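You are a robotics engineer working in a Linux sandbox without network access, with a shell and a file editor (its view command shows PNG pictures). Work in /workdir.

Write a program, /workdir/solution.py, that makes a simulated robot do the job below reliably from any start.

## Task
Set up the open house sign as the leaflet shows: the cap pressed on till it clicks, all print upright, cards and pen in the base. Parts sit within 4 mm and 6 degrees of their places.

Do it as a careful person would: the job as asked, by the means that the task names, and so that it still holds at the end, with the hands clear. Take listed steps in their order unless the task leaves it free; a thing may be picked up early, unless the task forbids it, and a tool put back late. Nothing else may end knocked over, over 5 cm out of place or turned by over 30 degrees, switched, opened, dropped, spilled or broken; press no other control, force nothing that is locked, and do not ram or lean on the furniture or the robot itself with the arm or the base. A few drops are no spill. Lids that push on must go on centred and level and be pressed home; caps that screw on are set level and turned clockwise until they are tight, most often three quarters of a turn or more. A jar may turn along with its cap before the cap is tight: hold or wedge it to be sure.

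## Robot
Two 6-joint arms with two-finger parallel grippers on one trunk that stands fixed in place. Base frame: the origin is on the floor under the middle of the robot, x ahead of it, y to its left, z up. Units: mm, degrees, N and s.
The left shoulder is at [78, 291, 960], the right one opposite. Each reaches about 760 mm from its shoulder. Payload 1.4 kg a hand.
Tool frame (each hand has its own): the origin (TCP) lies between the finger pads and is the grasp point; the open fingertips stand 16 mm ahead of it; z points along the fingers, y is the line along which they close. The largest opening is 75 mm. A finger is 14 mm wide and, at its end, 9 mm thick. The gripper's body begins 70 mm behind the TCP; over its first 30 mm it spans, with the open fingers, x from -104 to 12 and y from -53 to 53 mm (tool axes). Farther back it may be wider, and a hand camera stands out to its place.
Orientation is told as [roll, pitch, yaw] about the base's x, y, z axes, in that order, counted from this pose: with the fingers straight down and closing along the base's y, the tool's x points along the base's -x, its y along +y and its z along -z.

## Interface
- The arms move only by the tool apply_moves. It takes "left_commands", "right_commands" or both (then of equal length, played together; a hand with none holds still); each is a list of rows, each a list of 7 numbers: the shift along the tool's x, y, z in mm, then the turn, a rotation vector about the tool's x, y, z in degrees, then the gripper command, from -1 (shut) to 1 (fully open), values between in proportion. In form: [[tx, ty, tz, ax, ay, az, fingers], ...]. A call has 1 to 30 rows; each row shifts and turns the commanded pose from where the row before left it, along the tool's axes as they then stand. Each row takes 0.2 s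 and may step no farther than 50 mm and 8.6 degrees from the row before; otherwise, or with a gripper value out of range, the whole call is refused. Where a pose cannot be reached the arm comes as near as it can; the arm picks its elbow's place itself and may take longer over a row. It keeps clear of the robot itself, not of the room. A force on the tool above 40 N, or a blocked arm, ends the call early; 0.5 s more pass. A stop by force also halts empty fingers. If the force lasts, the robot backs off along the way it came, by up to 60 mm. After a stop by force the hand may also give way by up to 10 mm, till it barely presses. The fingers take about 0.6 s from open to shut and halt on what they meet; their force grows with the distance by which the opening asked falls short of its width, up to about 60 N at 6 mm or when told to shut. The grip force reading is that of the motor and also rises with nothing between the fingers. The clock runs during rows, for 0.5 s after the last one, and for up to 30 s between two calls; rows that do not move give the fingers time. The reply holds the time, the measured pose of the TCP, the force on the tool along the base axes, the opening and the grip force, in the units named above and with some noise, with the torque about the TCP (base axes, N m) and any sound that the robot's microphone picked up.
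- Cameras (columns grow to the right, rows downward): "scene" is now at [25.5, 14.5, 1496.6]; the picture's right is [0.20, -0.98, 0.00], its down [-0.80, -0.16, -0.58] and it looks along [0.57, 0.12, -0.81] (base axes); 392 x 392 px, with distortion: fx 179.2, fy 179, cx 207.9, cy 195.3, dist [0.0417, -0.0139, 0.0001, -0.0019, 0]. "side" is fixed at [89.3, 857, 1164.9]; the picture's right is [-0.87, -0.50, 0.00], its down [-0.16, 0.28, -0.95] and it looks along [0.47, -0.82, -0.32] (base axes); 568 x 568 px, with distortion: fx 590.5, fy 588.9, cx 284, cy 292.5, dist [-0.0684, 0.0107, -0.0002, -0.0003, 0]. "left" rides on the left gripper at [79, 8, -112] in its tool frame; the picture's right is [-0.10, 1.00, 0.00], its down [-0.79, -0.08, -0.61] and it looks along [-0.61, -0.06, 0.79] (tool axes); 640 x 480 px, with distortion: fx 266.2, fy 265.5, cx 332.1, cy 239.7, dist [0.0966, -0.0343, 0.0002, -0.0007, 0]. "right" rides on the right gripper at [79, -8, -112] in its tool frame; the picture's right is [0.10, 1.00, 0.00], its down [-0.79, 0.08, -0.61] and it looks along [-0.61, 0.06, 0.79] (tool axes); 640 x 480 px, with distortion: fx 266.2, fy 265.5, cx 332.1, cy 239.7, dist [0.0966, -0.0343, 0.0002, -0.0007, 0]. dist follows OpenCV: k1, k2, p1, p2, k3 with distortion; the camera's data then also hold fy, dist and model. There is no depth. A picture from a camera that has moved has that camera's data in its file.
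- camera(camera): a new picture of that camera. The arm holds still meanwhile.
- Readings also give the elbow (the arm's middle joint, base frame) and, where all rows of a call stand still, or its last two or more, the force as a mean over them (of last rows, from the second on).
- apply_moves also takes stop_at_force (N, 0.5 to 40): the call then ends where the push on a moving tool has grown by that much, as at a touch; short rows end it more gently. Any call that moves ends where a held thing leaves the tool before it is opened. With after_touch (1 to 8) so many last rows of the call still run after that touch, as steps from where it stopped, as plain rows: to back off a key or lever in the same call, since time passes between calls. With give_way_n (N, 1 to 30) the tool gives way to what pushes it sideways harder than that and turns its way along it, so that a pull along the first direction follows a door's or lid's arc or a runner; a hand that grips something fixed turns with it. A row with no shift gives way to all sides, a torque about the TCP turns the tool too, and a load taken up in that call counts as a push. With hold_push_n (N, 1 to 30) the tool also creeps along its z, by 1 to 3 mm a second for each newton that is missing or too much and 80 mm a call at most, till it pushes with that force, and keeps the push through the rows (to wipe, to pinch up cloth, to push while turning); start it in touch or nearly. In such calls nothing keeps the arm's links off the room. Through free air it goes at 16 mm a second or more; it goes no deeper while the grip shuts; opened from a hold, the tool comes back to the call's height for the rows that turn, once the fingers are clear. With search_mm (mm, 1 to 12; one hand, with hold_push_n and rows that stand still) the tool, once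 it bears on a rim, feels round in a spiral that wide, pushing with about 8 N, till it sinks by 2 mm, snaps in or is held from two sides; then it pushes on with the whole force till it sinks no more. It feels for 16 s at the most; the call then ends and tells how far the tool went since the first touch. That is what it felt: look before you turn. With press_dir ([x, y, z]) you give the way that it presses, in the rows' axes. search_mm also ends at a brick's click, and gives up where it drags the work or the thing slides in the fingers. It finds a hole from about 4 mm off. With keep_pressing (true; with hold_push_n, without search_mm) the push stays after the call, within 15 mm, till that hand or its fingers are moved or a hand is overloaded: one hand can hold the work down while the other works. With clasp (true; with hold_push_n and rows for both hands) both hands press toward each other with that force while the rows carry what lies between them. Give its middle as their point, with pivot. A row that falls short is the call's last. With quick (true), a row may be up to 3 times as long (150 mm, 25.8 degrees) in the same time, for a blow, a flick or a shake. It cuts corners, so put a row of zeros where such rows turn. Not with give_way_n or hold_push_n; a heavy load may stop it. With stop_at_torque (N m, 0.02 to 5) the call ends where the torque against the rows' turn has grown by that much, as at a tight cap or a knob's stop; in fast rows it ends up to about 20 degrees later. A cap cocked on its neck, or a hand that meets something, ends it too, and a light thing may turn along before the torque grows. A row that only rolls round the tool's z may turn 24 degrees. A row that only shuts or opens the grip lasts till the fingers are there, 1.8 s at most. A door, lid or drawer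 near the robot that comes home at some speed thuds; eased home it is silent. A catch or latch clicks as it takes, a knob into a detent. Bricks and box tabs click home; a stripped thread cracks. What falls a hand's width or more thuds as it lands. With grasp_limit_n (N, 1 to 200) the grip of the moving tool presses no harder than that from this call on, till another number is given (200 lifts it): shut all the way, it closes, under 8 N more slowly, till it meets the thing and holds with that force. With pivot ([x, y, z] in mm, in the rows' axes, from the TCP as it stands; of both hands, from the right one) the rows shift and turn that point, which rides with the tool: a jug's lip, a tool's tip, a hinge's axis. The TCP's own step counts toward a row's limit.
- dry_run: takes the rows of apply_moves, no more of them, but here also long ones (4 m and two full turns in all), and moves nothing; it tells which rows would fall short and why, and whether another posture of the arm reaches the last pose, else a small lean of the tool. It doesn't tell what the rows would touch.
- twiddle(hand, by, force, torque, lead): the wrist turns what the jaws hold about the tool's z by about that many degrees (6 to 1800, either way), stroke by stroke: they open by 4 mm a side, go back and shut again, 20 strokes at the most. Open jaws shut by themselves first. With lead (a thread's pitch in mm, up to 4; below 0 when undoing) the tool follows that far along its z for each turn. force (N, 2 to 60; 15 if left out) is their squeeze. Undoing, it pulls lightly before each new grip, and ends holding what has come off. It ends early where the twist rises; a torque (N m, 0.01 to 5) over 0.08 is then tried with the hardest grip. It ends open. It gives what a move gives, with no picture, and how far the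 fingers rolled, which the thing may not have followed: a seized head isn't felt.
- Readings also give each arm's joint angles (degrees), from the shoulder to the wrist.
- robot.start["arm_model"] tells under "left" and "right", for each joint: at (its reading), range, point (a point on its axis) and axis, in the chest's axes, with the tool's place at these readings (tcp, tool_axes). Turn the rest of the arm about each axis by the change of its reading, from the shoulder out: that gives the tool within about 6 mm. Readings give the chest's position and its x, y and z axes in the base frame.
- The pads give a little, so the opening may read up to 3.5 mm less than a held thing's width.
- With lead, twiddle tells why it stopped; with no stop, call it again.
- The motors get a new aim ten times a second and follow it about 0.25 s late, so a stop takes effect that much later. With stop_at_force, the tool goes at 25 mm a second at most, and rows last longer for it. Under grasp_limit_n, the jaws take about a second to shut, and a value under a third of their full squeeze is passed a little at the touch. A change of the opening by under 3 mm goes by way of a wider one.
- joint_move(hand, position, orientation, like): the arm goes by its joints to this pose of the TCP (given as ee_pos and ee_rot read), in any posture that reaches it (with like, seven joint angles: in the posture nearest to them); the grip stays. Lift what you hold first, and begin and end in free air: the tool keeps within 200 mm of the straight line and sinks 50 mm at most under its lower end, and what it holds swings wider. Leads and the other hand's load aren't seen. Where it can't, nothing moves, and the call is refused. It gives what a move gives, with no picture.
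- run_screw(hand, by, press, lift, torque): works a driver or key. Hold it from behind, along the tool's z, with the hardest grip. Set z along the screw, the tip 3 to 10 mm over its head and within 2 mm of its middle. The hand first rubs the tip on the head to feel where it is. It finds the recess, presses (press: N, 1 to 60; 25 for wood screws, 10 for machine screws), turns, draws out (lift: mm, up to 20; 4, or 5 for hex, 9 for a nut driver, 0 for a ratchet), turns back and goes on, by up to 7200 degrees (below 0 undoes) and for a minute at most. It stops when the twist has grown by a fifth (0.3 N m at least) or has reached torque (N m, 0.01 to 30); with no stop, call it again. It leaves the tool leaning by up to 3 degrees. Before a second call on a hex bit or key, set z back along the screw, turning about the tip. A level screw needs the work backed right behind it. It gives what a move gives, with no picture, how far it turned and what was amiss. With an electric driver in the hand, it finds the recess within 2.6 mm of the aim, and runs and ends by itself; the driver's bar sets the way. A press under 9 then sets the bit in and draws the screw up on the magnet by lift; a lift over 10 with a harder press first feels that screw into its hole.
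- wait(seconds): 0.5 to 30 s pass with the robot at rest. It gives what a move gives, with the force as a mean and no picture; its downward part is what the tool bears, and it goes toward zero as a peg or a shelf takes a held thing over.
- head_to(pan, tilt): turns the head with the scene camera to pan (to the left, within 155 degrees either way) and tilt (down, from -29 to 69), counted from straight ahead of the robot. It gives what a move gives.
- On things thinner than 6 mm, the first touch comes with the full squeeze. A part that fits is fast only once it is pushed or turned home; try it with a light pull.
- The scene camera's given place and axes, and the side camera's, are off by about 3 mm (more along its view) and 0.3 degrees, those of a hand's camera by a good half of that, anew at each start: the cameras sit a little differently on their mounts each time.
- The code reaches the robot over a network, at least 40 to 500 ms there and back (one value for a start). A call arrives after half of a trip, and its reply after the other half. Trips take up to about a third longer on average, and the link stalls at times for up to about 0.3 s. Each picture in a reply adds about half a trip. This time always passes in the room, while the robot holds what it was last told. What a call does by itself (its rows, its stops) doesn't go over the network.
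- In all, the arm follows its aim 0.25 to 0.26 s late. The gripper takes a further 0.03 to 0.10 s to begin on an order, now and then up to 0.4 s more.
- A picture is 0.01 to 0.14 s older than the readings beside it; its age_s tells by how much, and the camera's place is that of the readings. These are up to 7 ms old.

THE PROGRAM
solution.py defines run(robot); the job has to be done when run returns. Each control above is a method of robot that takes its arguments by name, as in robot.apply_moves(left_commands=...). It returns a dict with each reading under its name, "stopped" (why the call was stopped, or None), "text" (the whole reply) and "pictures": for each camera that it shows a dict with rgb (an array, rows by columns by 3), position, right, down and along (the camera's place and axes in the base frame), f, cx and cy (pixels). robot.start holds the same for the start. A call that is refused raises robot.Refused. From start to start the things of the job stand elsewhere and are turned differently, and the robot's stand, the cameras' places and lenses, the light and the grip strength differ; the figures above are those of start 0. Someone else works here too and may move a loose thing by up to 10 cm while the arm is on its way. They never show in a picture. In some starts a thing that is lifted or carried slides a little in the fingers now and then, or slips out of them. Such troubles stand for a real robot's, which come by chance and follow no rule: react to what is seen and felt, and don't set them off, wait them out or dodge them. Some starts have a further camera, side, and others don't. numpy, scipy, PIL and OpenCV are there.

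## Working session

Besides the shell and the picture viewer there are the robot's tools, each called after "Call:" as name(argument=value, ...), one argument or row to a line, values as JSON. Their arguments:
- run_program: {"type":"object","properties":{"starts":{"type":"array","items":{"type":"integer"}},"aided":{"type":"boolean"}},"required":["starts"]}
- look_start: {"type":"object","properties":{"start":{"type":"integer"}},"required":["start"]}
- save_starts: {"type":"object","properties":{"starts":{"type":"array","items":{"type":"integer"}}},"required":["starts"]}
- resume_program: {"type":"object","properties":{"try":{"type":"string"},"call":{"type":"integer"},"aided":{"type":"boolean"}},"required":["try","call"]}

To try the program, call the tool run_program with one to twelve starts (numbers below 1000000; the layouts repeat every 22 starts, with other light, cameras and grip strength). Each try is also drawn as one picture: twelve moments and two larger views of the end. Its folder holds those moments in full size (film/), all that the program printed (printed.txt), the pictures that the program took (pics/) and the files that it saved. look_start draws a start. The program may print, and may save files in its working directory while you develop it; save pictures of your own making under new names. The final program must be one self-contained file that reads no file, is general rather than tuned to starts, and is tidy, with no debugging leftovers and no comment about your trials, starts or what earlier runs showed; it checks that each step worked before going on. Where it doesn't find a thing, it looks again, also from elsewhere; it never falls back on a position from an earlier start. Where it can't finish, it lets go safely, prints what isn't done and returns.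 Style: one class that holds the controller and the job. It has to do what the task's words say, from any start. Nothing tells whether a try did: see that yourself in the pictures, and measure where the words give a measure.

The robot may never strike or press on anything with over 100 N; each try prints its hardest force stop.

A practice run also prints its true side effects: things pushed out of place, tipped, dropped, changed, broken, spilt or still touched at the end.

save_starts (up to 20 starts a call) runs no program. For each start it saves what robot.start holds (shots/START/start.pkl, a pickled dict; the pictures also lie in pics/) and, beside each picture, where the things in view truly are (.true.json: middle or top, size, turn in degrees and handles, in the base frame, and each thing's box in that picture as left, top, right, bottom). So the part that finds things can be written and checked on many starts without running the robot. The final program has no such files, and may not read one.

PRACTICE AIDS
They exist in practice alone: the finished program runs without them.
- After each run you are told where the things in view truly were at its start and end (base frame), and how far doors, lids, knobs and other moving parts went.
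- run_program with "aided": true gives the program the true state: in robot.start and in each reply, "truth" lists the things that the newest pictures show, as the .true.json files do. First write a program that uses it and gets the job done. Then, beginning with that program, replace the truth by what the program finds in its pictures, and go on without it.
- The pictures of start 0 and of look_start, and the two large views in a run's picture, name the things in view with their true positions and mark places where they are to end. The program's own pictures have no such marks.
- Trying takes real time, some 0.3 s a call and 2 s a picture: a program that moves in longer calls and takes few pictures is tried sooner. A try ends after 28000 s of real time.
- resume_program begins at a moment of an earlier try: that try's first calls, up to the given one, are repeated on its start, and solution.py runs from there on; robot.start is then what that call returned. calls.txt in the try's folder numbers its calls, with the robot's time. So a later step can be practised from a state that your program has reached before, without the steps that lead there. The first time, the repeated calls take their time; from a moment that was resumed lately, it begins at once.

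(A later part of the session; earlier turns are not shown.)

```bash
cd /workdir; sed -n 1,330p src/e_class.py
```

```text
class Setback(Exception):
    """A step did not work out."""


class SignSetter:
    def __init__(self, robot):
        self.robot = robot
        self.rng = np.random.default_rng(1)
        self.q, self.aim, self.width = {}, {}, {}
        self.opening = dict.fromkeys(HANDS, OPEN)
        self.trail = {hand: np.array([[0, -.2, -.2, 0, 0, 0]] * 2) for hand in HANDS}
        self.pose, self.held_by, self.just_seen, self.unsure = {}, {}, set(), set(HANDS)
        self.table_colours, self.cameras = {}, {}
        self.sign, self.clicked = ['base'], False
        self.area = self.at_hand = self.grasp = None
        self.blame = {(name, hand): 0 * grasps.cost for name, grasps in GRASPS.items() for hand in HANDS}
        self.mishaps, self.meetings = collections.Counter(), collections.defaultdict(list)
        self.keep_out, self.clutter = np.vstack([SURROUNDINGS, UNSEEN]), []
        self.start_filter()
        self.read(robot.start)
        for hand in HANDS:
            self.register(hand, robot.start['pictures'][hand])

    # ------------------------------------------------------------ the estimate

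    def start_filter(self):
        """The state holds the errors of each arm and camera, and a small twist for each thing."""
        bend = np.radians([[0] * 6, [.03, .05, .05, .3, .15, .15], [.12, 0, 0, .03, .17, .12]])
        bend_spread = np.radians([[2] * 6, [.02, .03, .03, .15, .12, .1], [.05] * 6])
        self.wobble = spread(.4, .1)
        priors = {('scene', 'lens'): (0, spread((3, 3, 5), .35))}
        for hand in HANDS:
            priors.update({(hand, 'joints'): (bend.ravel(), bend_spread.ravel()), (hand, 'stand'): (0, spread(9, .8)),
                           (hand, 'tool'): (0, spread(1, .4)), (hand, 'wobble'): (0, self.wobble),
                           (hand, 'lens'): (0, spread((1.2, 1.2, 2), .2))})
        priors.update({name: (0, np.zeros(6)) for name in SHAPES})
        ends = np.cumsum([len(sigma) for _, sigma in priors.values()])
        self.slot = {key: slice(end - len(priors[key][1]), end) for key, end in zip(priors, ends)}
        self.state = np.concatenate([mean + 0 * sigma for mean, sigma in priors.values()])
        self.covariance = np.diag(np.concatenate([sigma ** 2 for _, sigma in priors.values()]))

    def error(self, *key):
        return self.state[self.slot[key]]

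    def mounts(self, hand):
        """The errors before and after the arm's joints, as poses."""
        return (shift(SHOULDER[hand]) @ motion(self.error(hand, 'stand')) @ shift(-SHOULDER[hand]),
                motion(self.error(hand, 'tool') + self.error(hand, 'wobble')))

    def loads(self, hand, q, lag):
        """What bends the joints beyond their readings: a constant, the torque and the play."""
        tool, points, axes = chain(hand, q)
        weight = gravity_torque(points, axes, tool)
        play = -np.clip(lag / (FRICTION[0] + FRICTION[1] * abs(weight)), -1, 1)
        return np.stack(np.broadcast_arrays(1, weight - STIFFNESS * np.radians(lag), play), -2)

    def bend(self, hand, q, lag):
        return np.degrees((self.loads(hand, q, lag) * self.error(hand, 'joints').reshape(3, 6)).sum(-2))

    def lag(self, hand):
        return self.aim[hand] - self.q[hand]

    def true_chain(self, hand, q=None):
        """Like chain, for where the arm truly is at these readings or at the present ones."""
        q = self.q[hand] if q is None else q
        stand, mount = self.mounts(hand)
        tool, points, axes = chain(hand, q + self.bend(hand, self.q[hand], self.lag(hand)))
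        return stand @ tool @ mount, carry(stand, points), axes @ stand[:3, :3].T

    def tool(self, hand):
        return self.true_chain(hand)[0]

    def joints_for(self, hand, tools, exact=False):
        """Readings that put the tool truly at these poses, and the room left to the joints' limits."""
        stand, mount = self.mounts(hand)
        bent, stretch = solve_joints(hand, inverse(stand) @ tools @ inverse(mount))
        q = bent - self.bend(hand, self.q[hand], self.lag(hand))
        if exact:
            q = bent - self.bend(hand, q, self.lag(hand))
        return q, np.minimum(np.minimum(q - LIMITS[:, 0], LIMITS[:, 1] - q).min(-1), stretch / 2)

    def where(self, name):
        return self.tool(self.held_by[name]) @ self.pose[name] if name in self.held_by else self.pose[name]

    def things(self, *but):
        return {name: self.where(name) for name in self.pose if name not in but}

    def with_borne(self, name):
        """The thing and the parts of the sign that it bears."""
        return [name] + [each for each in self.sign if name in lineage(each)[1:]]

    def load_of(self, hand):
        return next((name for name, holder in self.held_by.items() if holder == hand), None)

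    def sensitivity(self, hand, key, pose):
        """The twist, in the base frame, per state of the thing at pose that rides on this hand, if any."""
        rates = np.zeros((6, len(self.state)))
        rates[:, self.slot[key]] = adjoint(pose)
        if hand in HANDS:
            tool, points, axes = self.true_chain(hand)
            screws = np.vstack([np.cross(points, axes).T, axes.T])
            rates[:, self.slot[hand, 'joints']] = np.hstack([screws * load for load in
                                                             self.loads(hand, self.q[hand], self.lag(hand))])
            rates[:, self.slot[hand, 'stand']] = adjoint(shift(SHOULDER[hand]))
            rates[:, self.slot[hand, 'tool']] = rates[:, self.slot[hand, 'wobble']] = adjoint(tool)
        return rates

    def loosen(self, names, about, sigma):
        """These things may have moved as one, by so much in the axes of the pose about."""
        root = np.zeros((len(self.state), 6))
        for name in names:
            root[self.slot[name]] = adjoint(inverse(self.where(name)) @ about) * sigma
        self.covariance += root @ root.T

    def middle(self, name):
        return shift(carry(self.where(name), SHAPES[name].centre))

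    def put(self, name, pose, sigma, hand=None):
        """Starts afresh on a thing: on the table, or at this pose in a hand."""
        self.pose[name] = pose
        self.held_by.pop(name, None)
        if hand:
            self.held_by[name] = hand
        self.covariance[self.slot[name]] = self.covariance[:, self.slot[name]] = 0
        self.loosen([name], self.tool(hand) @ shift(8 * Z) if hand else self.middle(name), sigma)

    def relabel(self, name, symmetry):
        """Takes another of a symmetric part's frames for its own."""
        slot, change = self.slot[name], adjoint(inverse(symmetry))
        self.pose[name] = self.pose[name] @ symmetry
        self.covariance[slot] = change @ self.covariance[slot]
        self.covariance[:, slot] = self.covariance[:, slot] @ change.T

    def doubt(self, name, other, point):
        """The covariance of the twist, about the point, between two things."""
        own, theirs = [self.sensitivity(self.held_by.get(each), each, self.where(each)) for each in (name, other)]
        rates = adjoint(shift(-point)) @ (own - theirs)
        return rates @ self.covariance @ rates.T

    def vagueness(self, name, covariance):
        """How great this doubt of a part is, beside what its join tolerates."""
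        weights = np.kron(np.eye(2), self.where('base')[:3, :3].T) / JOINS.get(name, JOINS['post']).tolerance[:, None]
        return np.sqrt(np.trace(weights @ covariance @ weights.T))

    def read(self, reply):
        """Takes in the readings; the tool's pose refines the rounded joint angles."""
        self.reply, self.just_seen = reply, set()
        self.clicked |= any(sound in str(reply.get('heard')) for sound in ('snap', 'click'))
        for hand in HANDS:
            q = np.delete(reply[hand + '_joint angles'], 2)
            tool = chain(hand, q)[0]
            told = Rotation.from_euler('xyz', reply[hand + '_ee_rot'], degrees=True).as_matrix() @ FINGERS_DOWN
            miss = np.r_[reply[hand + '_ee_pos'] - tool[:3, 3], Rotation.from_matrix(told @ tool[:3, :3].T).as_rotvec()]
            noise = spread(.06, .03)
            rates = np.radians(jacobian(hand, q, tool[:3, 3])) / noise[:, None]
            q = q + np.linalg.solve(rates.T @ rates + np.eye(6) / .03 ** 2, rates.T @ (miss / noise))
            self.adopt(hand, q, self.aim.get(hand, q), reply[hand + '_gripper_width'])

    def adopt(self, hand, q, aim, width):
        """Takes these for the arm's readings; the farther it has moved, the less is known of its wobble."""
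        kept, slot = np.exp(-np.linalg.norm(q - self.q.get(hand, q)) / 30), self.slot[hand, 'wobble']
        self.state[slot] *= kept
        self.covariance[slot] *= kept
        self.covariance[:, slot] *= kept
        self.covariance[slot, slot] += np.diag(self.wobble ** 2) * (1 - kept ** 2)
        self.q[hand], self.aim[hand], self.width[hand] = q, aim, width

    def readings(self):
        return [(hand, self.q[hand], self.aim[hand], self.width[hand]) for hand in HANDS]

    def replay(self, pictures):
        """Goes through the pictures with the readings as they were for each."""
        now = self.readings()
        for picture in pictures + [None]:
            for reading in picture['readings'] if picture else now:
                self.adopt(*reading)
            if picture:
                yield picture

    # ------------------------------------------------------------ seeing

    def register(self, camera, picture):
        """Notes where the picture's camera sits, and the arms' readings."""
        told = frame(np.array(picture['position']), picture['along'], picture['right'])
        mount = inverse(chain(camera, self.q[camera])[0]) @ told if camera in HANDS else told
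        self.cameras[camera] = dict(picture, camera=camera, mount=mount, readings=self.readings())
        return self.cameras[camera]

    def snap(self, camera):
        return develop(self.register(camera, self.robot.camera(camera=camera)['pictures'][camera]))

    def lens(self, picture):
        camera = picture['camera']
        mount = picture['mount'] @ motion(self.error(camera, 'lens'))
        return self.tool(camera) @ mount if camera in HANDS else mount

    def blinds(self, *but, **tools):
        """All the solids that can hide something, with the tools where they are or are said to be."""
        hands = [placed(hand_solids(self.width[hand]), tools.get(hand, self.tool(hand))) for hand in HANDS]
        return np.vstack(hands + [placed(SHAPES[name].solids, pose) for name, pose in self.things(*but).items()])

    def seen_rates(self, picture, name):
        """The twist of a thing, in its own frame and as the picture's camera sees it, per state."""
        camera, pose = picture['camera'], self.where(name)
        return adjoint(inverse(pose)) @ (self.sensitivity(self.held_by.get(name), name, pose)
                                         - self.sensitivity(camera, (camera, 'lens'), self.lens(picture)))

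    def correct(self, rates, information, evidence):
        cross = self.covariance @ rates.T
        gain = cross @ np.linalg.inv(np.eye(6) + information @ rates @ cross)
        self.state += gain @ evidence
        self.covariance -= gain @ information @ cross.T
        self.covariance = (self.covariance + self.covariance.T) / 2
        for each in self.pose:
            self.pose[each] = self.pose[each] @ motion(self.state[self.slot[each]])
            self.state[self.slot[each]] = 0

    def track(self, picture, name, closely=False):
        """Fits one thing and corrects the estimate by it. Returns the fit's quality, 0 if it is out of view.

        It is sought within the estimate's doubt, then a little beyond and, if closely, as if it had slid or been pushed.
        """
        lens, pose, rates = self.lens(picture), self.where(name), self.seen_rates(picture, name)
        blinds, before, trials = self.blinds(name), self.covariance.copy(), []
        for level, slack in enumerate((spread(.01, .01), spread(2, 1.2), spread(0, 0))[:2 + closely]):
            self.loosen([name], self.middle(name), slack)
            if level == 2:
                self.may_have_moved(name, 2.5)
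            fit = align(picture, lens, SHAPES[name], pose, rates @ self.covariance @ rates.T, blinds, self.rng)
            if fit is None:
                break
            trials.append((fit.quality - .07 * level * max(70 / fit.count, 1), fit, self.covariance.copy()))
            if trials[-1][0] > (CLEAR_FIT if closely else GOOD_FIT):
                break
        merit, fit, covariance = max(trials, key=lambda trial: trial[0], default=(0, None, None))
        self.covariance = covariance if merit > GOOD_FIT else before
        if merit > GOOD_FIT:
            self.correct(rates, fit.information, fit.evidence)
        return merit

    def look(self, camera, *last):
        """Takes a picture and tracks the parts in it, those named last and closely. Returns it, with each fit's quality."""
        picture = self.snap(camera)
        names = [name for name in GRASPS if name in self.pose and name not in last] + list(last)
        picture['quality'] = {name: self.track(picture, name, name in set(last) - self.just_seen) for name in names}
        self.just_seen |= {name for name in last if picture['quality'][name] > CLEAR_FIT}
        if 0 < picture['quality'].get('base', 0) < GOOD_FIT and self.area is not None and 'base' not in self.held_by:
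            self.follow_base([picture, self.snap('scene')])
        return picture

    def follow_base(self, pictures):
        """Seeks the base in these pictures; if it has been moved, the step under way is given up."""
        self.prepare(pictures, *self.sign)
        match = self.search('base', pictures, [UPRIGHT])[0]
        mm, degrees = apart(match.pose, self.pose['base'])
        if match.score > FOUND / 2 and match.quality > GOOD_FIT + .08 and 12 < mm < 150 and abs(degrees - 90) > 70:
            self.accept('base', match, pictures)
            raise Setback('the base has been moved')

    def sees(self, camera, *names):
        """Looks, and tells whether the last thing named is where it is thought to be."""
        return self.look(camera, *names)['quality'][names[-1]] > GOOD_FIT

    def prepare(self, pictures, *but):
        """Notes for each picture its camera's pose, its colours and what the known things hide in it."""
        for picture in self.replay(pictures):
            lens = picture['lens'] = self.lens(picture)
            rows, columns = picture['rgb'].shape[:2]
            grid = np.stack(np.meshgrid(np.arange(2, columns, 4), np.arange(2, rows, 4)), -1)
            lines = sight_lines(picture, lens, grid)
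            floor, top = [lens[:3, 3] + lines * ((height - lens[2, 3]) / np.minimum(lines[:, 2:], -.05))
                          for height in (TABLE - 8, BASE_TOP + 3)]
            picture['solids'] = self.blinds(*but)
            for key, ends, solids in (('hands', floor, self.blinds(*self.pose)), ('tall', top, picture['solids']),
                                      ('known', floor, picture['solids'])):
                known = hidden(lens[:3, 3], ends, solids)
                picture[key] = cv2.resize(np.uint8(known).reshape(grid.shape[:2]), (columns, rows)) > 0
            if 'maps' not in picture:
                bare = (abs(floor[:, 0] - 440) < 150) & (abs(floor[:, 1] - 130) < 330) & ~known
                bare &= picture['rgb'][2::4, 2::4].max(2).ravel() < 250
                colours = self.table_colours.setdefault(picture['camera'], [])
                colours += list(picture['colour'][2::4, 2::4].reshape(-1, 3)[bare][::5])
                picture['maps'] = colour_maps(picture, np.median(colours or picture['colour'].reshape(-1, 3), 0))

    @staticmethod
    def stand_under(name, pose, rest):
        """The stand that a part in this rest sits in, if any, with its pose."""
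        return {STANDS[name][0]: pose @ STANDS[name][1]} if name in STANDS and rest is AS_LAID_OUT[name] else {}

    def search(self, name, pictures, rests, fallen=False):
        """The best match in the prepared pictures for a thing that lies in one of the rests, and its best rival.

        What has fallen may also lie propped on something; such a match has no rest.
        """
        model = SHAPES[name]
        candidates = [c for rest in rests for c in likely_poses(
            pictures, model, rest, FACING.get(name, 180) if rest is AS_LAID_OUT[name] else 180, self.rng)]
        candidates = sorted(candidates, key=lambda c: -c.score)[:6]
        candidates += [propped_pose(pictures, model, c.pose, self.rng) for c in candidates[:4 * fallen]]
        for c in candidates:
            fits, stand = [], self.stand_under(name, c.pose, c.rest)
            sigma, likelihood = (spread(4, 4), .85) if c.rest is None else (spread((4, 4, 2), (1, 1, 3)), 1)
            for picture in sorted(pictures, key=lambda p: -colour_score([p], model, c.pose[None])[0])[:4]:
                root = adjoint(inverse(c.pose) @ shift(carry(c.pose, model.centre))) * sigma
                solids = np.vstack([picture['solids']] + [placed(SHAPES[key].solids, at) for key, at in stand.items()])
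                fit = align(picture, picture['lens'], model, c.pose, root @ root.T, solids, self.rng)
                fits += [fit] if fit else []
            counts = np.array([min(fit.count, 80) for fit in fits])
            merits = counts * np.array([fit.quality for fit in fits]) ** 2
            c.quality = max([fit.quality for fit in fits if fit.count > 40], default=0)
            if fits:
                c.pose = fits[merits.argmax()].pose
                c.score = max(c.score, colour_score(pictures, model, c.pose[None])[0])
            c.score *= likelihood * merits.sum() / (counts.sum() + 12)
            if c.rest is None and any(np.less(apart(level(name, c.pose, shift(TABLE * Z) @ rest), c.pose, model.centre), 4).all()
                                      for rest in rests):
                c.score = 0
        self.note_find(name, candidates)
        candidates.sort(key=lambda c: -c.score)
        limits = np.linalg.norm(np.ptp(model.corners, axis=0)) / 2, 90 if name in ('post', 'pen') else 180
        elsewhere = [c for c in candidates if np.greater(apart(c.pose, candidates[0].pose, model.centre), limits).any()]
        return candidates[0], (elsewhere + [Record(score=0, pose=candidates[0].pose)])[0]

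    def calibrate(self, camera, pictures):
        """Ties the camera to the base, at the pose that the pictures agree on. Returns whether it did."""
        fresh = [picture for picture in pictures if 'base' not in picture]
        self.prepare(fresh, 'base')
        for picture in fresh:
            picture['base'] = self.search('base', [picture], [UPRIGHT])[0]
        pictures = sorted(pictures, key=lambda picture: -picture['base'].score)
```

```bash
cd /workdir; sed -n 330,640p src/e_class.py
```

```text
        pictures = sorted(pictures, key=lambda picture: -picture['base'].score)
        poses = np.reshape([picture['base'].pose for picture in pictures], (-1, 4, 4))
        mm, degrees = apart(poses[:, None], poses)
        scores = np.array([picture['base'].score for picture in pictures])
        agreeing = max((mm < 70) & (degrees < 15), key=scores.dot, default=[])
        own = [picture for picture in itertools.compress(pictures, agreeing) if picture['camera'] == camera]
        self.note_track(camera, [p['base'].score for p in own])
        if not own or scores @ agreeing < FOUND:
            return False
        if 'base' not in self.pose:
            self.put('base', level('base', own[0]['base'].pose, shift(TABLE * Z)), spread((40, 40, .2), (.05, .05, 5)))
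        for picture in self.replay(own[:1]):
            seen = inverse(self.pose['base']) @ self.lens(picture) @ inverse(picture['lens']) @ picture['base'].pose
            information = np.diag(spread(4, 2) ** -2)
            self.correct(self.seen_rates(picture, 'base'), information, information @ twist_of(seen))
        merits = [self.track(picture, 'base') for picture in self.replay(own)]
        self.note_track('b', merits)
        return max(merits) > GOOD_FIT

    def accept(self, name, match, pictures):
        """Starts to track a thing that was found, with its stand and with what it bears."""
        pose = match.pose if match.rest is None else level(name, match.pose, shift(TABLE * Z) @ match.rest)
        if name == 'base' and pose[:3, 0] @ self.pose.get(name, pose)[:3, 0] < 0:
            pose = pose @ turn(Z, 180)
        stand = self.stand_under(name, pose, match.rest)
        borne = {each: pose @ inverse(self.pose[name]) @ self.pose[each] for each in self.with_borne(name)[1:]}
        steady = match.rest is AS_LAID_OUT[name] and not stand and name != 'leaflet'
        self.put(name, pose, spread(*(.3, .2) if steady else (3, 3) if match.rest is None else (1, 1.5)))
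        for each, at in (stand | borne).items():
            self.put(each, at, spread(1, .5))
        self.loosen([name, *stand, *borne], self.middle(name), spread((4, 4, 0), (0, 0, 2)))
        self.note_track(name, [self.track(picture, name) for picture in self.replay(pictures)])
        if name in DARK_MARKS and not stand:
            self.prepare(pictures, name)
            if print_upside_down(pictures, SHAPES[name], self.pose[name], DARK_MARKS[name]):
                self.relabel(name, shift(2 * SHAPES[name].centre) @ turn(Y, 180))

    def note_track(self, name, qualities):
        pass

    def note_find(self, name, candidates):
        pass

    # ------------------------------------------------------------ moving

    def take_over(self):
        """Makes unsure commanded poses known by commanding the present ones, wherever the robot accepts that."""
        for hand in sorted(self.unsure):
            q = self.q[hand] + self.weight_aim(hand, self.q[hand])
            tool = chain(hand, q)[0]
            rot = Rotation.from_matrix(tool[:3, :3] @ FINGERS_DOWN).as_euler('xyz', degrees=True)
            with contextlib.suppress(self.robot.Refused):
                reply = self.robot.joint_move(hand=hand, position=tool[:3, 3].tolist(), orientation=rot.tolist(),
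                                              like=np.insert(q, 2, 0).tolist())
                self.aim[hand] = q
                self.unsure.remove(hand)
                self.read(reply)

    def send(self, hand, aims):
        """Commands these joint angles, one row each or more where a step is too long."""
        steps = [self.aim[hand]]
        for aim in np.clip(aims, LIMITS[:, 0] + .3, LIMITS[:, 1] - .3):
            mm, degrees = apart(chain(hand, steps[-1])[0], chain(hand, aim)[0])
            steps += list(np.linspace(steps[-1], aim, int(max(mm / 40, degrees / 7)) + 2)[1:])
        tools = chain(hand, np.array(steps))[0]
        rows = [(twist_of(step) / spread(1, 1)).tolist() + [2 * self.opening[hand] / OPEN - 1]
                for step in inverse(tools[:-1]) @ tools[1:]]
        for first in range(0, len(rows), 30):
            reply = self.robot.apply_moves(**{hand + '_commands': rows[first:first + 30]})
            self.aim[hand] = steps[min(first + 30, len(rows))]
            self.read(reply)
            if reply['stopped'] or 'short' in reply['text']:
                self.aim[hand] = self.q[hand]
                self.unsure |= set(HANDS) if reply['stopped'] else {hand}
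                self.take_over()
                raise Setback(reply['stopped'] or 'the arm fell short')

    def weight_aim(self, hand, q):
        """The degrees of aim that bear the weight of what the hand holds."""
        name = self.load_of(hand)
        if name is None:
            return 0 * q
        tool, points, axes = chain(hand, q)
        lever = carry(tool @ self.pose[name], SHAPES[name].centre)[..., None, :] - points
        return np.degrees((np.cross(lever, Z) * axes).sum(-1) * WEIGHT[name] / 1000 / STIFFNESS)

    def force_aim(self, hand, point, force):
        """The degrees of aim that make the hand push with this force at a point."""
        return np.degrees(force @ jacobian(hand, self.q[hand], point)[:3] / 1000 / STIFFNESS)

    def band(self, hand, q):
        """How far the joints lag behind their aim as they slide backwards, and forwards."""
        tool, points, axes = chain(hand, q)
        width = FRICTION[0] + FRICTION[1] * abs(gravity_torque(points, axes, tool))
        return self.trail[hand] + self.weight_aim(hand, q) + (-width, width)

    def drive(self, hand, path, learn=True, extra=0):
        """Leads the joints along the path, aiming ahead by their friction."""
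        start = anchor = self.q[hand]
        low, high = self.band(hand, start)
        side, aims = np.clip((self.lag(hand) - low) / (high - low), 0, 1), []
        for q in path:
            moving = abs(q - anchor) > .1
            side, anchor = np.where(moving, q > anchor, side), np.where(moving, q, anchor)
            low, high = self.band(hand, q)
            aims.append(q + low + side * (high - low) + extra)
        self.send(hand, aims + aims[-1:] * 2)
        if learn:
            surprise = np.clip(path[-1] - self.q[hand], -.8, .8) * (np.ptp(np.vstack([start, path]), axis=0) > 1)
            self.trail[hand] += surprise * (.04 + .08 * np.array([1 - side, side]))

    def glide(self, hand, goal):
        """Goes straight in joint space, starting and ending gently."""
        self.take_over()
        start = self.q[hand]
        mm, degrees = apart(chain(hand, start)[0], chain(hand, goal)[0])
        pace = {None: 1., 'base': .45}.get(self.load_of(hand), .7)
        rows = int(max(mm / 28, degrees / 5, abs(goal - start).max() / 5) / pace) + 2
        share = np.interp(np.arange(1, rows + 1) / rows, (0, .2, .8, 1), (0, .12, .88, 1))
        self.drive(hand, start + (goal - start) * share[:, None])

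    def line(self, hand, goal, step=8.):
        """Joint angles along the straight way of the tool to the goal."""
        start = self.tool(hand)
        way = twist_of(inverse(start) @ goal)
        rows = int(max(np.linalg.norm(way[:3]) / step, np.degrees(np.linalg.norm(way[3:])) / 2.5)) + 1
        path, room = self.joints_for(hand, np.array([start @ motion(way * (i + 1) / rows) for i in range(rows)]), True)
        if room.min() < -.5:
            raise Setback('the way is out of reach')
        return path

    def slide(self, hand, goal, step=8., **options):
        self.drive(hand, self.line(hand, goal, step), **options)

    def miss(self, hand, goal, point, tolerance):
        """The twist about a point of the tool's frame that leads to the goal, and the weights to judge it by.

        The tolerance is a pose for its axes and the twist that counts as one along each of them.
        """
        tool, (about, sigma) = self.tool(hand), tolerance
        weights = np.kron(np.eye(2), about[:3, :3].T) / sigma[:, None]
        return weights @ np.r_[carry(goal, point) - carry(tool, point), twist_of(goal @ inverse(tool))[3:]], weights

    def nudge(self, hand, goal, point, tolerance, away, extra=0):
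        """One stroke towards the goal, by only those joints that promise the least error in spite of their jerks.

        A joint whose step is too short to free it first draws back, in the direction away.
        The joints aim farther by extra. Returns by how much they fell short.
        """
        q, (miss, weights) = self.q[hand], self.miss(hand, goal, point, tolerance)
        rates = np.radians(jacobian(hand, q + self.bend(hand, q, self.lag(hand)), carry(self.tool(hand), point)))
        subsets = np.array(list(itertools.product((0, 1), repeat=6)))[1:]
        partial = weights @ rates * subsets[:, None, :]
        steps = np.linalg.solve(np.swapaxes(partial, 1, 2) @ partial + .01 * np.eye(6), (miss @ partial)[..., None])[..., 0]
        best = (((miss - np.einsum('sij,sj->si', partial, steps)) ** 2).sum(1) + ((partial * JERK) ** 2).sum((1, 2))).argmin()
        step, band = steps[best], self.band(hand, q)
        stuck = np.maximum(np.where(step > 0, self.lag(hand) - band[1], band[0] - self.lag(hand)), 0)
        short = (subsets[best] > 0) & (abs(step) < .4 + stuck)
        back = q + short * (step + .8 * np.where(away @ rates[:3] < 0, -1, 1))
        self.drive(hand, [back] * 2 * int(short.any()) + list(np.linspace(back, q + step, 4)[1:]),
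                   learn=False, extra=extra * subsets[best])
        return (q + step - self.q[hand]) * subsets[best]

    def settle(self, hand, goal, point, tolerance, away):
        """Nudges the tool till it is within the tolerance, which widens as the strokes go by."""
        self.take_over()
        extra = np.zeros(6)
        for leeway in np.linspace(.9, 1.9, 12):
            if np.linalg.norm(self.miss(hand, goal, point, tolerance)[0]) < leeway:
                return
            short = self.nudge(hand, goal, point, tolerance, away, extra)
            extra = np.clip(extra + .6 * (short - short.clip(-JERK, JERK) / 2), -URGE, URGE)
        if np.linalg.norm(self.miss(hand, goal, point, tolerance)[0]) > 4.5:
            self.unsure.add(hand)
            self.take_over()
            raise Setback('the hand does not get there')

    def grip(self, hand, opening):
        self.opening[hand] = opening
        with contextlib.suppress(Setback):
            self.send(hand, [self.aim[hand]] * 3)

    # ------------------------------------------------------------ keeping clear

    def gap(self, centres, radii, things):
        """The least distance of each set of balls from the table, the room and these things; clutter may be brushed."""
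        nearest = np.minimum(centres[..., 2] - TABLE, box_distance(centres, self.keep_out))
        for name, pose in things.items():
            nearest = np.minimum(nearest, box_distance(carry(inverse(pose), centres), SHAPES[name].boxes))
        return np.minimum(nearest - radii, np.maximum(box_distance(centres, self.clutter) - radii, 3)).min(-1)

    def body(self, hand, q):
        """Centres and radii of the balls of hand, arm and load, and the wider radii that the other arm keeps clear of."""
        tool, points, axes = self.true_chain(hand, q)
        load = self.load_of(hand)
        groups = [placed_balls(tool, max(self.opening[hand], self.width[hand])), arm_balls(hand, points, axes)]
        if load:
            groups.append((carry(tool @ self.pose[load], SHAPES[load].points), np.zeros(len(SHAPES[load].points))))
        centres, radii = zip(*groups)
        return np.concatenate(centres, -2), np.concatenate(radii), np.concatenate(radii) * 1.55

    def between_arms(self, hand, q, others=None):
        """The least distance of this arm, at joint angles q, from the other, where it is or at each of others."""
        (own, _, own_radii), nearest = self.body(hand, q), np.inf
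        for other_q in [self.q[OTHER[hand]]] if others is None else others:
            theirs, _, their_radii = self.body(OTHER[hand], other_q)
            squares = (own ** 2).sum(-1)[..., None] + (theirs ** 2).sum(-1) - 2 * own @ theirs.T
            nearest = np.minimum(nearest, (np.sqrt(squares.clip(0)) - own_radii[:, None] - their_radii).min((-1, -2)))
        return nearest

    def clearance(self, hand, q, others=None):
        """The least distance of the arm and its load, at joint angles q, from everything else."""
        centres, radii, _ = self.body(hand, q)
        return np.minimum(self.gap(centres, radii, self.things(self.load_of(hand))), self.between_arms(hand, q, others))

    def inland(self, hand, q):
        """How far the hand's load, at joint angles q, is from the border of the usable table."""
        load = self.load_of(hand)
        centre = carry(self.true_chain(hand, q)[0] @ self.pose[load], SHAPES[load].centre)[..., :2]
        return np.minimum(centre - self.area[0], self.area[1] - centre).min(-1)

    def route(self, hand, goal, over_table=False):
        """Joint angles to pass on a free way to the goal, or None. If asked, the load stays low over the table."""
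        start = self.q[hand]
        ends = self.clearance(hand, np.array([start, goal]))
        if ends[1] < -3:
            return None

        def free(a, b):
            q = np.linspace(a, b, int(abs(b - a) @ SWEEP / 2) + 3)
            if over_table and self.inland(hand, q).min() < min(*self.inland(hand, np.array([start, goal])), 50) - 15:
                return False
            near = [min(end, 25) - 2 + (.5 + max(-end, 0) / 4) * abs(q - at) @ SWEEP
                    for end, at in zip(ends, (start, goal))]
            return (self.clearance(hand, q) > np.minimum(np.minimum(*near), 22)).all()

        if free(start, goal):
            return [goal]
        tools = self.true_chain(hand, np.array([start, goal]))[0]
        for lift in (25, 50, 80) * over_table:
            raised, room = self.joints_for(hand, shift(lift * Z) @ tools, True)
            if room.min() > 3 and free(start, raised[0]) and free(*raised) and free(raised[1], goal):
                return [*raised, goal]
        ways = [[start]], [[goal]]
        for side, scatter in zip(itertools.cycle((0, 1)), (18, 18, 8, 8, 35, 35) * 2):
            stems = self.rng.integers(0, len(ways[side]), 300)
            tips, far = np.array([way[-1] for way in ways[side]])[stems], ways[1 - side][0][0]
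            vias = tips + (far - tips) * self.rng.uniform(-.2, 1, (300, 1)) ** 3
            vias += self.rng.normal(size=(300, 6)) * scatter * (.7, 1, 1, 1.5, 1, .5)
            vias = np.clip(vias, LIMITS[:, 0] + (4, 4, 30, 4, 4, 4), LIMITS[:, 1] - 4)
            length = np.linalg.norm(vias - tips, axis=1) + np.linalg.norm(vias - far, axis=1)
            length += np.linalg.norm(tips - ways[side][0][0], axis=1) + 1000 * (self.clearance(hand, vias) < 25)
            if over_table:
                length += 1000 * (self.inland(hand, vias) < 35)
                length += (chain(hand, vias)[0][:, 2, 3] - tools[:, 2, 3].max()).clip(0) / 3
            for i in np.argsort(length)[:25]:
                if length[i] < 1000 and free(tips[i], vias[i]):
                    ways[side].append(ways[side][stems[i]] + [vias[i]])
                    for other in sorted(ways[1 - side], key=lambda way: len(way) + abs(way[-1] - vias[i]) @ SWEEP / 40)[:3]:
                        if free(vias[i], other[-1]):
                            return (ways[side][-1] + other[::-1])[::1 - 2 * side][1:]
        return None

    def travel(self, hand, goal):
        """Goes to these joint angles by a free way, with a look at the sign before it comes near.

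        The other hand makes room if it has to.
        """
        loaded = hand in self.held_by.values()
        way = self.route(hand, goal, loaded)
        if (way is None or self.between_arms(hand, goal) < 70) and self.park(OTHER[hand]):
            way = self.route(hand, goal, loaded)
        way = way or self.route(hand, goal)
        if way is None:
            raise Setback('no free way')
        end = chain(hand, goal)[0]
        wary = self.sign[1:] and np.linalg.norm((end - self.pose['base'])[:2, 3]) < 250
        for q in way:
            leg = np.linspace(self.q[hand], q, 30)
            close = apart(chain(hand, leg)[0], end)[0] < 110
            if wary and close[-1]:
                wary = False
                if close.argmax() > 7:
                    self.glide(hand, leg[close.argmax()])
                if not self.look(hand)['quality']['base']:
                    self.look('scene')
            self.glide(hand, q)

    def go_to_one(self, hand, goals):
        """Goes to the first of these joint angles to which there is a free way. Returns whether there was one."""
        way = next(filter(None, (self.route(hand, q) for q in goals)), [])
        with contextlib.suppress(Setback):
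            for via in way:
                self.glide(hand, via)
        return bool(way)

    def park(self, hand):
        """Takes the hand aside, if it is empty; if it is hemmed in, the other goes first. Returns whether one moved."""
        def goes(each):
            return not self.load_of(each) and self.go_to_one(each, [PARKED])

        if self.load_of(hand) or abs(self.q[hand] - PARKED).max() < 5:
            return False
        return goes(hand) or goes(OTHER[hand]) | goes(hand)
```

```bash
cd /workdir; cat src/f_plan.py src/h_run.py
```

```text
    # ------------------------------------------------------------ planning

    def effort(self, hand, tools, openings, things):
        """What each series of tool poses costs; infinitely much if one is out of reach or touches something."""
        q, room = self.joints_for(hand, tools)
        room, cost = room.min(-1), np.full(tools.shape[:-3], np.inf)
        reached = np.flatnonzero(room > 3)
        for some in np.array_split(reached, len(reached) // 500 + 1) if len(reached) else []:
            some = np.unravel_index(some, cost.shape)
            centres, radii = placed_balls(tools[some], np.broadcast_to(openings, cost.shape)[some][:, None])
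            fingers, body = [self.gap(centres[..., balls, :], radii[balls], things).min(-1)
                             for balls in (slice(-len(HAND_BALLS)), slice(-len(HAND_BALLS), None))]
            body = np.minimum(body, self.gap(*arm_balls(hand, *chain(hand, q[some])[1:]), things).min(-1) - 5).clip(1)
            swing = np.sin(np.radians(q[some][..., 4])).min(-1)
            cost[some] = np.where((fingers > 1) & (body > 2),
                                  10 / (room[some] - 2) + 4 / fingers.clip(1) + 25 / body + .5 / swing, np.inf)
        return cost

    def handling(self, name, hand, poses, grips, way_out, things, among=True):
        """The cost of each grasp for a part at each pose that leaves or arrives along way_out."""
        grasps = GRASPS[name]
        among = np.broadcast_to(among, len(grips))
        tools = poses[:, None] @ grips[among]
        series = np.stack([tools, tools @ shift(-40 * Z), shift(way_out) @ tools], -3)
        cost = np.full((len(poses), len(grips)), np.inf)
        cost[:, among] = self.effort(hand, series, grasps.opening[among], things)
        return cost

    def grips(self, name):
        """The part's grasps as poses of the tool; the one in use is given as it truly is."""
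        grips = GRASPS[name].grip.copy()
        if name in self.held_by:
            grips[self.grasp] = inverse(self.pose[name])
        return grips

    def picking(self, name, things):
        """For each hand, the cost of picking the part up with each grasp."""
        grasps, others = GRASPS[name], {key: pose for key, pose in things.items() if key != name}
        pose = shift(Z * max(TABLE - carry(things[name], SHAPES[name].corners)[:, 2].min(), 0)) @ things[name]
        return {hand: self.handling(name, hand, pose[None], grasps.reach, 45 * Z, others)[0] + grasps.cost + self.blame[name, hand]
                for hand in HANDS}

    def starting(self, name):
        """For each hand, the cost of beginning with each grasp; a held part allows only the one in use."""
        if name not in self.held_by:
            return self.picking(name, self.things())
        in_use = np.arange(len(GRASPS[name].grip)) == self.grasp
        return {hand: np.where(in_use & (hand == self.held_by[name]), 0, np.inf) for hand in HANDS}

    def placing(self, name, places):
        """For each hand, the cost of setting the part down at each of the places with each grasp."""
        return {hand: self.handling(name, hand, places, self.grips(name), 45 * Z, self.things(name))
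                + 40 / self.room_round(name, places).clip(5)[:, None] for hand in HANDS}

    def joining(self, name, things):
        """For each hand, the cost of putting the part in its place, by symmetric turn and grasp."""
        join, others = JOINS[name], {key: pose for key, pose in things.items() if key != name}
        way_out = things[join.on][:3, :3] @ join.out * (join.depth + 20)
        poses = things[join.on] @ join.let_go @ join.turns
        grips = self.grips(name)
        jams = join.jam * np.linalg.norm(np.cross(carry(grips, 8 * Z) - join.mouth, join.out), axis=1)
        return {hand: self.handling(name, hand, poses, grips, way_out, others) + jams + self.blame[name, hand] for hand in HANDS}

    def mark_area(self):
        """The part of the table that is known to be usable: where the job's own things lie."""
        corners = np.vstack([carry(pose, SHAPES[name].corners) for name, pose in self.things('leaflet').items()])[:, :2]
        self.area = corners.min(0), corners.max(0)

    def room_round(self, name, poses):
        """How far a part at each of these poses is from the other things; a wider berth is given to those that stand."""
        room = np.full(len(poses), np.inf)
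        for other, pose in self.things(name).items():
            points = carry(inverse(pose) @ poses[room > 0], SHAPES[name].points)
            berth = 0 if other in ('post', 'arm', 'cap', 'cards') and other not in self.sign else 12
            room[room > 0] = np.minimum(room[room > 0], box_distance(points, SHAPES[other].boxes).min(1, initial=np.inf) - berth)
        return room

    def free_places(self, name, rests, count, room=20):
        """Random poses on the table, among the job's parts, with this much room round them."""
        spots = self.rng.uniform(*self.area, (50 * count, 2))
        poses = shift(np.c_[spots, np.full(len(spots), TABLE)]) @ turn(Z, self.rng.uniform(0, 360, len(spots)))
        poses = poses @ np.array(rests)[self.rng.integers(0, len(rests), len(spots))]
        corners = carry(poses, SHAPES[name].corners)[..., :2]
        poses = poses[((corners > self.area[0] - 20 + room) & (corners < self.area[1] + 20 - room)).all((1, 2))]
        return poses[self.room_round(name, poses) > room][:count]

    def meeting_places(self, name):
        """Random poses in free air at which a part might change hands, and those planned before; the panel stays upright."""
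        poses = shift(self.rng.uniform((330, -170, 890), (560, 170, 1080), (500, 3)))
        poses[:, :3, :3] = Rotation.random(len(poses), random_state=self.rng).as_matrix()
        if name == 'panel':
            poses[:, :3, :3] = turn(Z, self.rng.uniform(0, 360, len(poses)))[:, :3, :3]
        poses = np.array([*poses @ shift(-SHAPES[name].centre), *self.meetings[name]])
        return poses[self.gap(carry(poses, SHAPES[name].points), 0, self.things(name)) > 40]

    def both_hold(self, name):
        """For each two grasps of a part, what it costs for both hands to hold it so at once."""
        grasps = GRASPS[name]
        centres, radii = placed_balls(self.grips(name), grasps.opening)
        gaps = np.array([(np.linalg.norm(own[:, None] - centres[:, None], axis=-1) - radii[:, None] - radii).min((1, 2))
                         for own in centres])
        return np.where(gaps > 5, 220 / gaps.clip(5) ** 2, np.inf)

    def arms_apart(self, hand, giving, taking):
        """Whether the arms, all but their fingers, keep clear of each other as the other hand comes to take from this one."""
        own, _, own_radii = self.body(hand, self.joints_for(hand, giving)[0])
        theirs, _, their_radii = self.body(OTHER[hand], self.joints_for(OTHER[hand], taking @ shift(-40 * Z))[0])
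        gaps = np.linalg.norm(own[:, None] - theirs, axis=-1) - own_radii[:, None] - their_radii
        return gaps[own_radii > 22][:, their_radii > 22].min() > 0

    def first_move(self, name, starts, ends):
        """The cheapest way from a start to an end, each a cost by hand and grasp.

        Returns the hand and grasp to start with and how that hand passes the part on: None if it goes
        straight to the end, else the pose of the part and the other hand's grasp, or None for the table.
        """
        grasps, grips, things = GRASPS[name], self.grips(name), self.things(name)
        worth, moves = {hand: ends[hand].copy() for hand in HANDS}, {hand: [None] * len(grasps.grip) for hand in HANDS}
        for passes in range(8 * np.isfinite(list(starts.values())).any()):     # first with one change of grasp, then with more
            hand = min(HANDS, key=lambda h: (starts[h] + worth[h]).min())
            grasp = (starts[hand] + worth[hand]).argmin()
            if starts[hand][grasp] + worth[hand][grasp] < (2 * BLAME if passes < 4 else np.inf):
                h, move = hand, moves[hand][grasp]
                while move and move[1] is not None:
                    self.meetings[name].append(move[0])
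                    h, move = OTHER[h], moves[OTHER[h]][move[1]]
                return hand, grasp, moves[hand][grasp]
            air, both = self.meeting_places(name), self.both_hold(name)
            table = self.free_places(name, RESTS[name][:1], 150 * (name in SET_DOWN))
            taking = {h: self.handling(name, h, air, grips, 0 * Z, things, np.isfinite(worth[h])) + worth[h] for h in HANDS}
            lifting = np.hstack([self.handling(name, h, table, grips, 45 * Z, things, np.isfinite(worth[h])) + worth[h]
                                 for h in HANDS]).min(1)
            for h in HANDS:
                wanted = np.isfinite(starts[h]) | (passes >= 4) & np.isinf(worth[h])
                giving = self.handling(name, h, air, grips, 0 * Z, things, wanted)
                laying = self.handling(name, h, table, grips, 45 * Z, things, wanted) + lifting[:, None]
                for g in np.flatnonzero(wanted):
                    total = giving[:, g, None] + taking[OTHER[h]] + both[g] + grasps.cost
                    for at in np.argsort(total.min(1))[:8]:
                        other = total[at].argmin()
                        if total[at, other] < worth[h][g] and self.arms_apart(h, *air[at] @ grips[[g, other]]):
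                            worth[h][g], moves[h][g] = total[at, other], (air[at], other)
                    if laying[:, g].min(initial=np.inf) < worth[h][g]:
                        worth[h][g], moves[h][g] = laying[:, g].min(), (table[laying[:, g].argmin()], None)
        raise Setback('no way to bring it to its place')

    def best_drag(self, name, ends):
        """The hand, its press and the poses through which to drag a flat part to where it can be picked up, or else nearer."""
        model, things, presses = SHAPES[name], self.things(name), PRESSES[name]
        start = level(name, self.pose[name], shift(TABLE * Z) @ RESTS[name][name in STANDS])
        middle = carry(start, model.centre)
        moves = self.rng.normal(size=(1500, 1, 3)) * (70, 70, 45) * np.linspace(0, 1, 9)[:, None]
        ways = shift(middle + moves * (1, 1, 0)) @ turn(Z, moves[..., 2]) @ shift(-middle) @ start
        touching = sum((box_distance(carry(inverse(pose) @ ways, model.points), SHAPES[other].boxes) < 8).sum(-1)
                       for other, pose in things.items())
        corners = carry(ways[:, -1], model.corners)[..., :2]
        cost = (touching.mean(1) + touching[:, -1] + 3 * np.diff(touching).clip(0).sum(1) + abs(np.linalg.norm(moves[:, -1], axis=1) - 50) / 15
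                + np.maximum(self.area[0] - corners, corners - self.area[1]).max((1, 2)).clip(0))
        ways, cost = ways[np.argsort(cost)[:500]], np.sort(cost)[:500]
        picking = [self.handling(name, hand, ways[:, -1], GRASPS[name].grip, 45 * Z, things) + GRASPS[name].cost
                   + ends[hand].clip(max=15) for hand in HANDS]
        cost += np.hstack(picking).min(1).clip(max=np.linalg.norm(carry(ways[:, -1], model.centre)[:, :2], axis=1) / 4)
        raised = abs((self.pose[name] - start) @ presses.grip @ shift(FINGERTIP * Z))[:, 2, 3]
        tools = ways[:, None, ::2] @ presses.grip[:, None]
        cost = np.array([self.effort(hand, tools, presses.opening, things) for hand in HANDS]) + cost[:, None] + raised / 2
        if np.isinf(cost.min()):
            raise Setback('there is no way to drag it')
        hand, way, press = np.unravel_index(cost.argmin(), cost.shape)
        return HANDS[hand], press, ways[way]

    def outlook(self, base, bound=np.inf):
        """What the whole job would cost with the base at this pose."""
        things, total = dict(self.things(), base=base), 0
        for name, join in JOINS.items():
            picks, joins = self.picking(name, things), self.joining(name, things)
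            direct = min((picks[hand] + joins[hand].min(0)).min() for hand in HANDS)
            passed_on = min(np.min(list(picks.values())), 20) + np.min(np.array(list(joins.values()))[..., GRASPS[name].cost < 3]) + 8
            self.note_outlook(name, direct, passed_on)
            total += min(direct, passed_on)
            if total > bound:
                return np.inf
            things[name] = things[join.on] @ join.seat
        return total

    def better_places(self):
        """The places by which to take the base, one grasp each, if the job gains more than that costs."""
        standing = not self.held_by and self.pose['base'][2, 2] > np.cos(np.radians(2.5))
        best, bound = [], self.outlook(self.pose['base']) if standing else np.inf
        if bound < EASY_JOB:
            return best
        places = self.free_places('base', [UPRIGHT], 700, 6)
        cost = np.hstack(list(self.placing('base', places).values())) + 1
        price = (np.hstack(list(self.starting('base').values())) + cost).min(1) + 4
        ways = [[place] for place in places]
        for _ in range(2 * bool(ways)):
            taken_at = price[:, None] + cost
            offers, vias = taken_at.min(0) + cost, taken_at.argmin(0)
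            ways = [ways[vias[offer.argmin()]] + way[-1:] if offer.min() < old else way
                    for offer, old, way in zip(offers, price, ways)]
            price = np.minimum(price, offers.min(1))
        facing_first = sorted(np.flatnonzero(np.isfinite(price)), key=lambda i: places[i, 1, 0] > -.1)
        for i in facing_first[:150]:
            total = price[i] + self.outlook(places[i], bound - price[i])
            if total < bound:
                best, bound = ways[i], total
        return best

    def note_outlook(self, *a):
        pass

    # ------------------------------------------------------------ finding things

    def survey(self):
        """Pictures of the whole table from above, by each free hand in turn."""
        pictures = []
        for hand, spots in (('left', ((360, 180), (560, 180), (560, 450), (360, 480))),
                            ('right', ((360, -170), (560, -130), (540, 110), (370, 110)))):
            if not self.load_of(hand):
                self.park(OTHER[hand])
                for x, y in spots:
                    if self.overlook(hand, np.array([x, y, TABLE]), -X * (x - 120) / 2):
                        pictures.append(self.look(hand))
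        return pictures

    def look_over(self, point, hands):
        """A picture of the table round a point, from a new side, by the first of the hands that gets there."""
        for hand in hands:
            if not self.load_of(hand):
                if np.linalg.norm(self.tool(OTHER[hand])[:2, 3] - point[:2]) < 280:
                    self.park(OTHER[hand])
                slant = unit(SHOULDER[hand] * (1, 1, 0) - point * (1, 1, 0)) * 150
                if self.overlook(hand, np.r_[point[:2], TABLE], carry(turn(Z, self.rng.uniform(-60, 60)), slant)):
                    return [self.look(hand)]
        return []

    def find(self, name, pictures, rests):
        """Searches for a thing, and adds pictures from elsewhere till one match stands out."""
        for attempt in range(7):
            if pictures:
                self.prepare(pictures, *self.with_borne(name), *STANDS.get(name, ())[:1])
                match, rival = self.search(name, pictures, rests, self.area is not None)
                if match.score > max(FOUND * (1.4 - .2 * min(attempt, 3)), (1.5 - .08 * attempt) * rival.score):
                    return self.accept(name, match, pictures)
            if not pictures or attempt == 3:
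                pictures += self.survey()
            else:
                point = carry((match, rival)[attempt % 4 == 1].pose, SHAPES[name].centre)
                pictures += self.look_over(point, HANDS[::1 if (point[1] > 0) == (attempt % 4 != 2) else -1])
        raise Setback('the %s is not to be found' % name)

    def find_everything(self):
        """Ties the cameras together by the base, then finds the other things."""
        self.pose.clear()
        self.start_filter()
        self.read(self.robot.head_to(pan=12, tilt=52))
        pictures = self.survey()
        for hand in HANDS:
            for _ in range(4):
                if self.calibrate(hand, pictures):
                    break
                pictures += self.look_over(self.pose['base'][:3, 3] if self.pose else np.array([480., 140, 0]), [hand])
            else:
                raise Setback('the base is not to be found')
        for hand in HANDS:
            self.park(hand)
        pictures.append(self.look('scene'))
        for name in list(AS_LAID_OUT)[1:]:
            self.find(name, pictures, RESTS.get(name, [AS_LAID_OUT[name]])[:1])
        self.prepare(pictures)
        self.mark_area()
        self.keep_out = SURROUNDINGS
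        self.clutter = [(low, high) for low, high in clutter_boxes(pictures) if ((low + high)[:2] / 2 > self.area[0]).all()]

    def forget(self, name):
        """Gives up what is known of a thing and of those that it bears."""
        for each in self.with_borne(name):
            self.pose.pop(each, None)
            self.held_by.pop(each, None)
        self.sign = [each for each in self.sign if each in self.pose or each == 'base']

    def find_again(self, name, pictures):
        """Searches for a part that is gone; the sign goes along with its base."""
        if name != 'base':
            self.forget(name)
        self.find(name, pictures, RESTS[name] + ON_BASE.get(name, []))

    def shows(self, name):
        """Goes to look at a part from near by. Returns whether it is where it is thought to be."""
        point = carry(self.where(name), SHAPES[name].centre)
        for hand in sorted(HANDS, key=lambda hand: np.linalg.norm(self.tool(hand)[:3, 3] - point)) * 2:
            self.may_have_moved(name, .5)
            if not self.load_of(hand):
                self.watch(hand, name, 'base' if name != 'base' else 'leaflet', point, None)
            if self.sees(hand, name):
                return True
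        return False

    def take_stock(self):
        """After a setback: sees what the hands still hold, and finds whatever is no longer where it was."""
        for name, hand in list(self.held_by.items()):
            if not self.grips_it(hand, name, self.grasp):
                self.forget(name)
        for hand in HANDS:
            if not self.load_of(hand):
                self.withdraw(hand)
        mishaps = self.mishaps[self.at_hand]
        for name in list(self.held_by):
            if mishaps % (6 if name in STANDS else 3) == 0 or not self.shows(name):
                self.set_aside(name)
        if mishaps % 2 and all(name in self.pose for name in GRASPS) and self.shows('base') and self.shows(self.at_hand):
            return
        pictures = self.survey()
        for name in GRASPS:
            best = max([picture['quality'].get(name, 0) for picture in pictures] + [0])
            suspect = name == self.at_hand and name not in self.sign and name not in self.held_by and best < CLEAR_FIT
            if name not in self.pose or suspect or best <= GOOD_FIT and (best or name == self.at_hand) and not self.shows(name):
                self.find_again(name, pictures)

    # ------------------------------------------------------------ the job

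    def withdraw(self, hand):
        """Opens the hand a little and draws it back, if it is close to something."""
        self.grip(hand, min(self.width[hand] + 12, OPEN))
        tools = np.array([self.tool(hand), self.tool(hand) @ shift(-35 * Z), shift(35 * Z) @ self.tool(hand)])
        q, room = self.joints_for(hand, tools)
        gaps = np.where(room > 0, self.clearance(hand, q), -np.inf)
        if gaps[0] < 15 and gaps.argmax():
            self.slide(hand, tools[gaps.argmax()], 5)

    def set_aside(self, name):
        """Lays a held part on a free spot of the table, in one of its rests or else as it is held; the pen would roll there."""
        as_held = lying(name, shift(-self.where(name)[:3, 3]) @ self.where(name))
        choices = [self.free_places(name, rests, 300) for rests in (RESTS[name][name in STANDS:], [as_held])]
        if name == 'pen':
            choices.insert(0, self.pose['pen rest'] @ inverse(STANDS['pen'][1]) @ JOINS['pen'].turns)
        for places in choices:
            cost = self.placing(name, places)[self.held_by[name]][:, self.grasp]
            if np.isfinite(cost).any():
                return self.lay(name, places[cost.argmin()])

    def work(self):
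        """Does what is still to do."""
        if self.area is None:
            self.find_everything()
        if self.sign == ['base'] and self.held_by.keys() <= {'base'}:
            self.at_hand = 'base'
            self.place_base()
        for name in JOINS:
            if name not in self.sign:
                self.at_hand = name
                self.bring(name)
        for name in JOINS:
            self.at_hand = name
            self.check(name)
        self.at_hand = None

    def run(self):
        self.take_over()
        for attempt in range(20):
            try:
                if attempt and self.area is not None:
                    self.take_stock()
                self.work()
                break
            except (Setback, self.robot.Refused) as setback:
                print('Setback with the %s: %s.' % (self.at_hand, setback))
                self.note_setback(setback)
                self.mishaps[self.at_hand] += 1
        self.finish()

    def note_setback(self, setback):
        pass

    def finish(self):
        """Lets go of everything, takes the hands aside and tells what is not done."""
        for name in list(self.held_by):
            with contextlib.suppress(Setback, self.robot.Refused):
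                self.set_aside(name)
            if name in self.held_by:
                self.forget(name)
        for hand in HANDS:
            with contextlib.suppress(Setback, self.robot.Refused):
                self.withdraw(hand)
                self.park(hand)
        missing = [name for name in JOINS if name not in self.sign or name == self.at_hand]
        print('Not in place: %s.' % ', '.join(missing) if missing else 'The sign is set up.')


def run(robot):
    SignSetter(robot).run()
```

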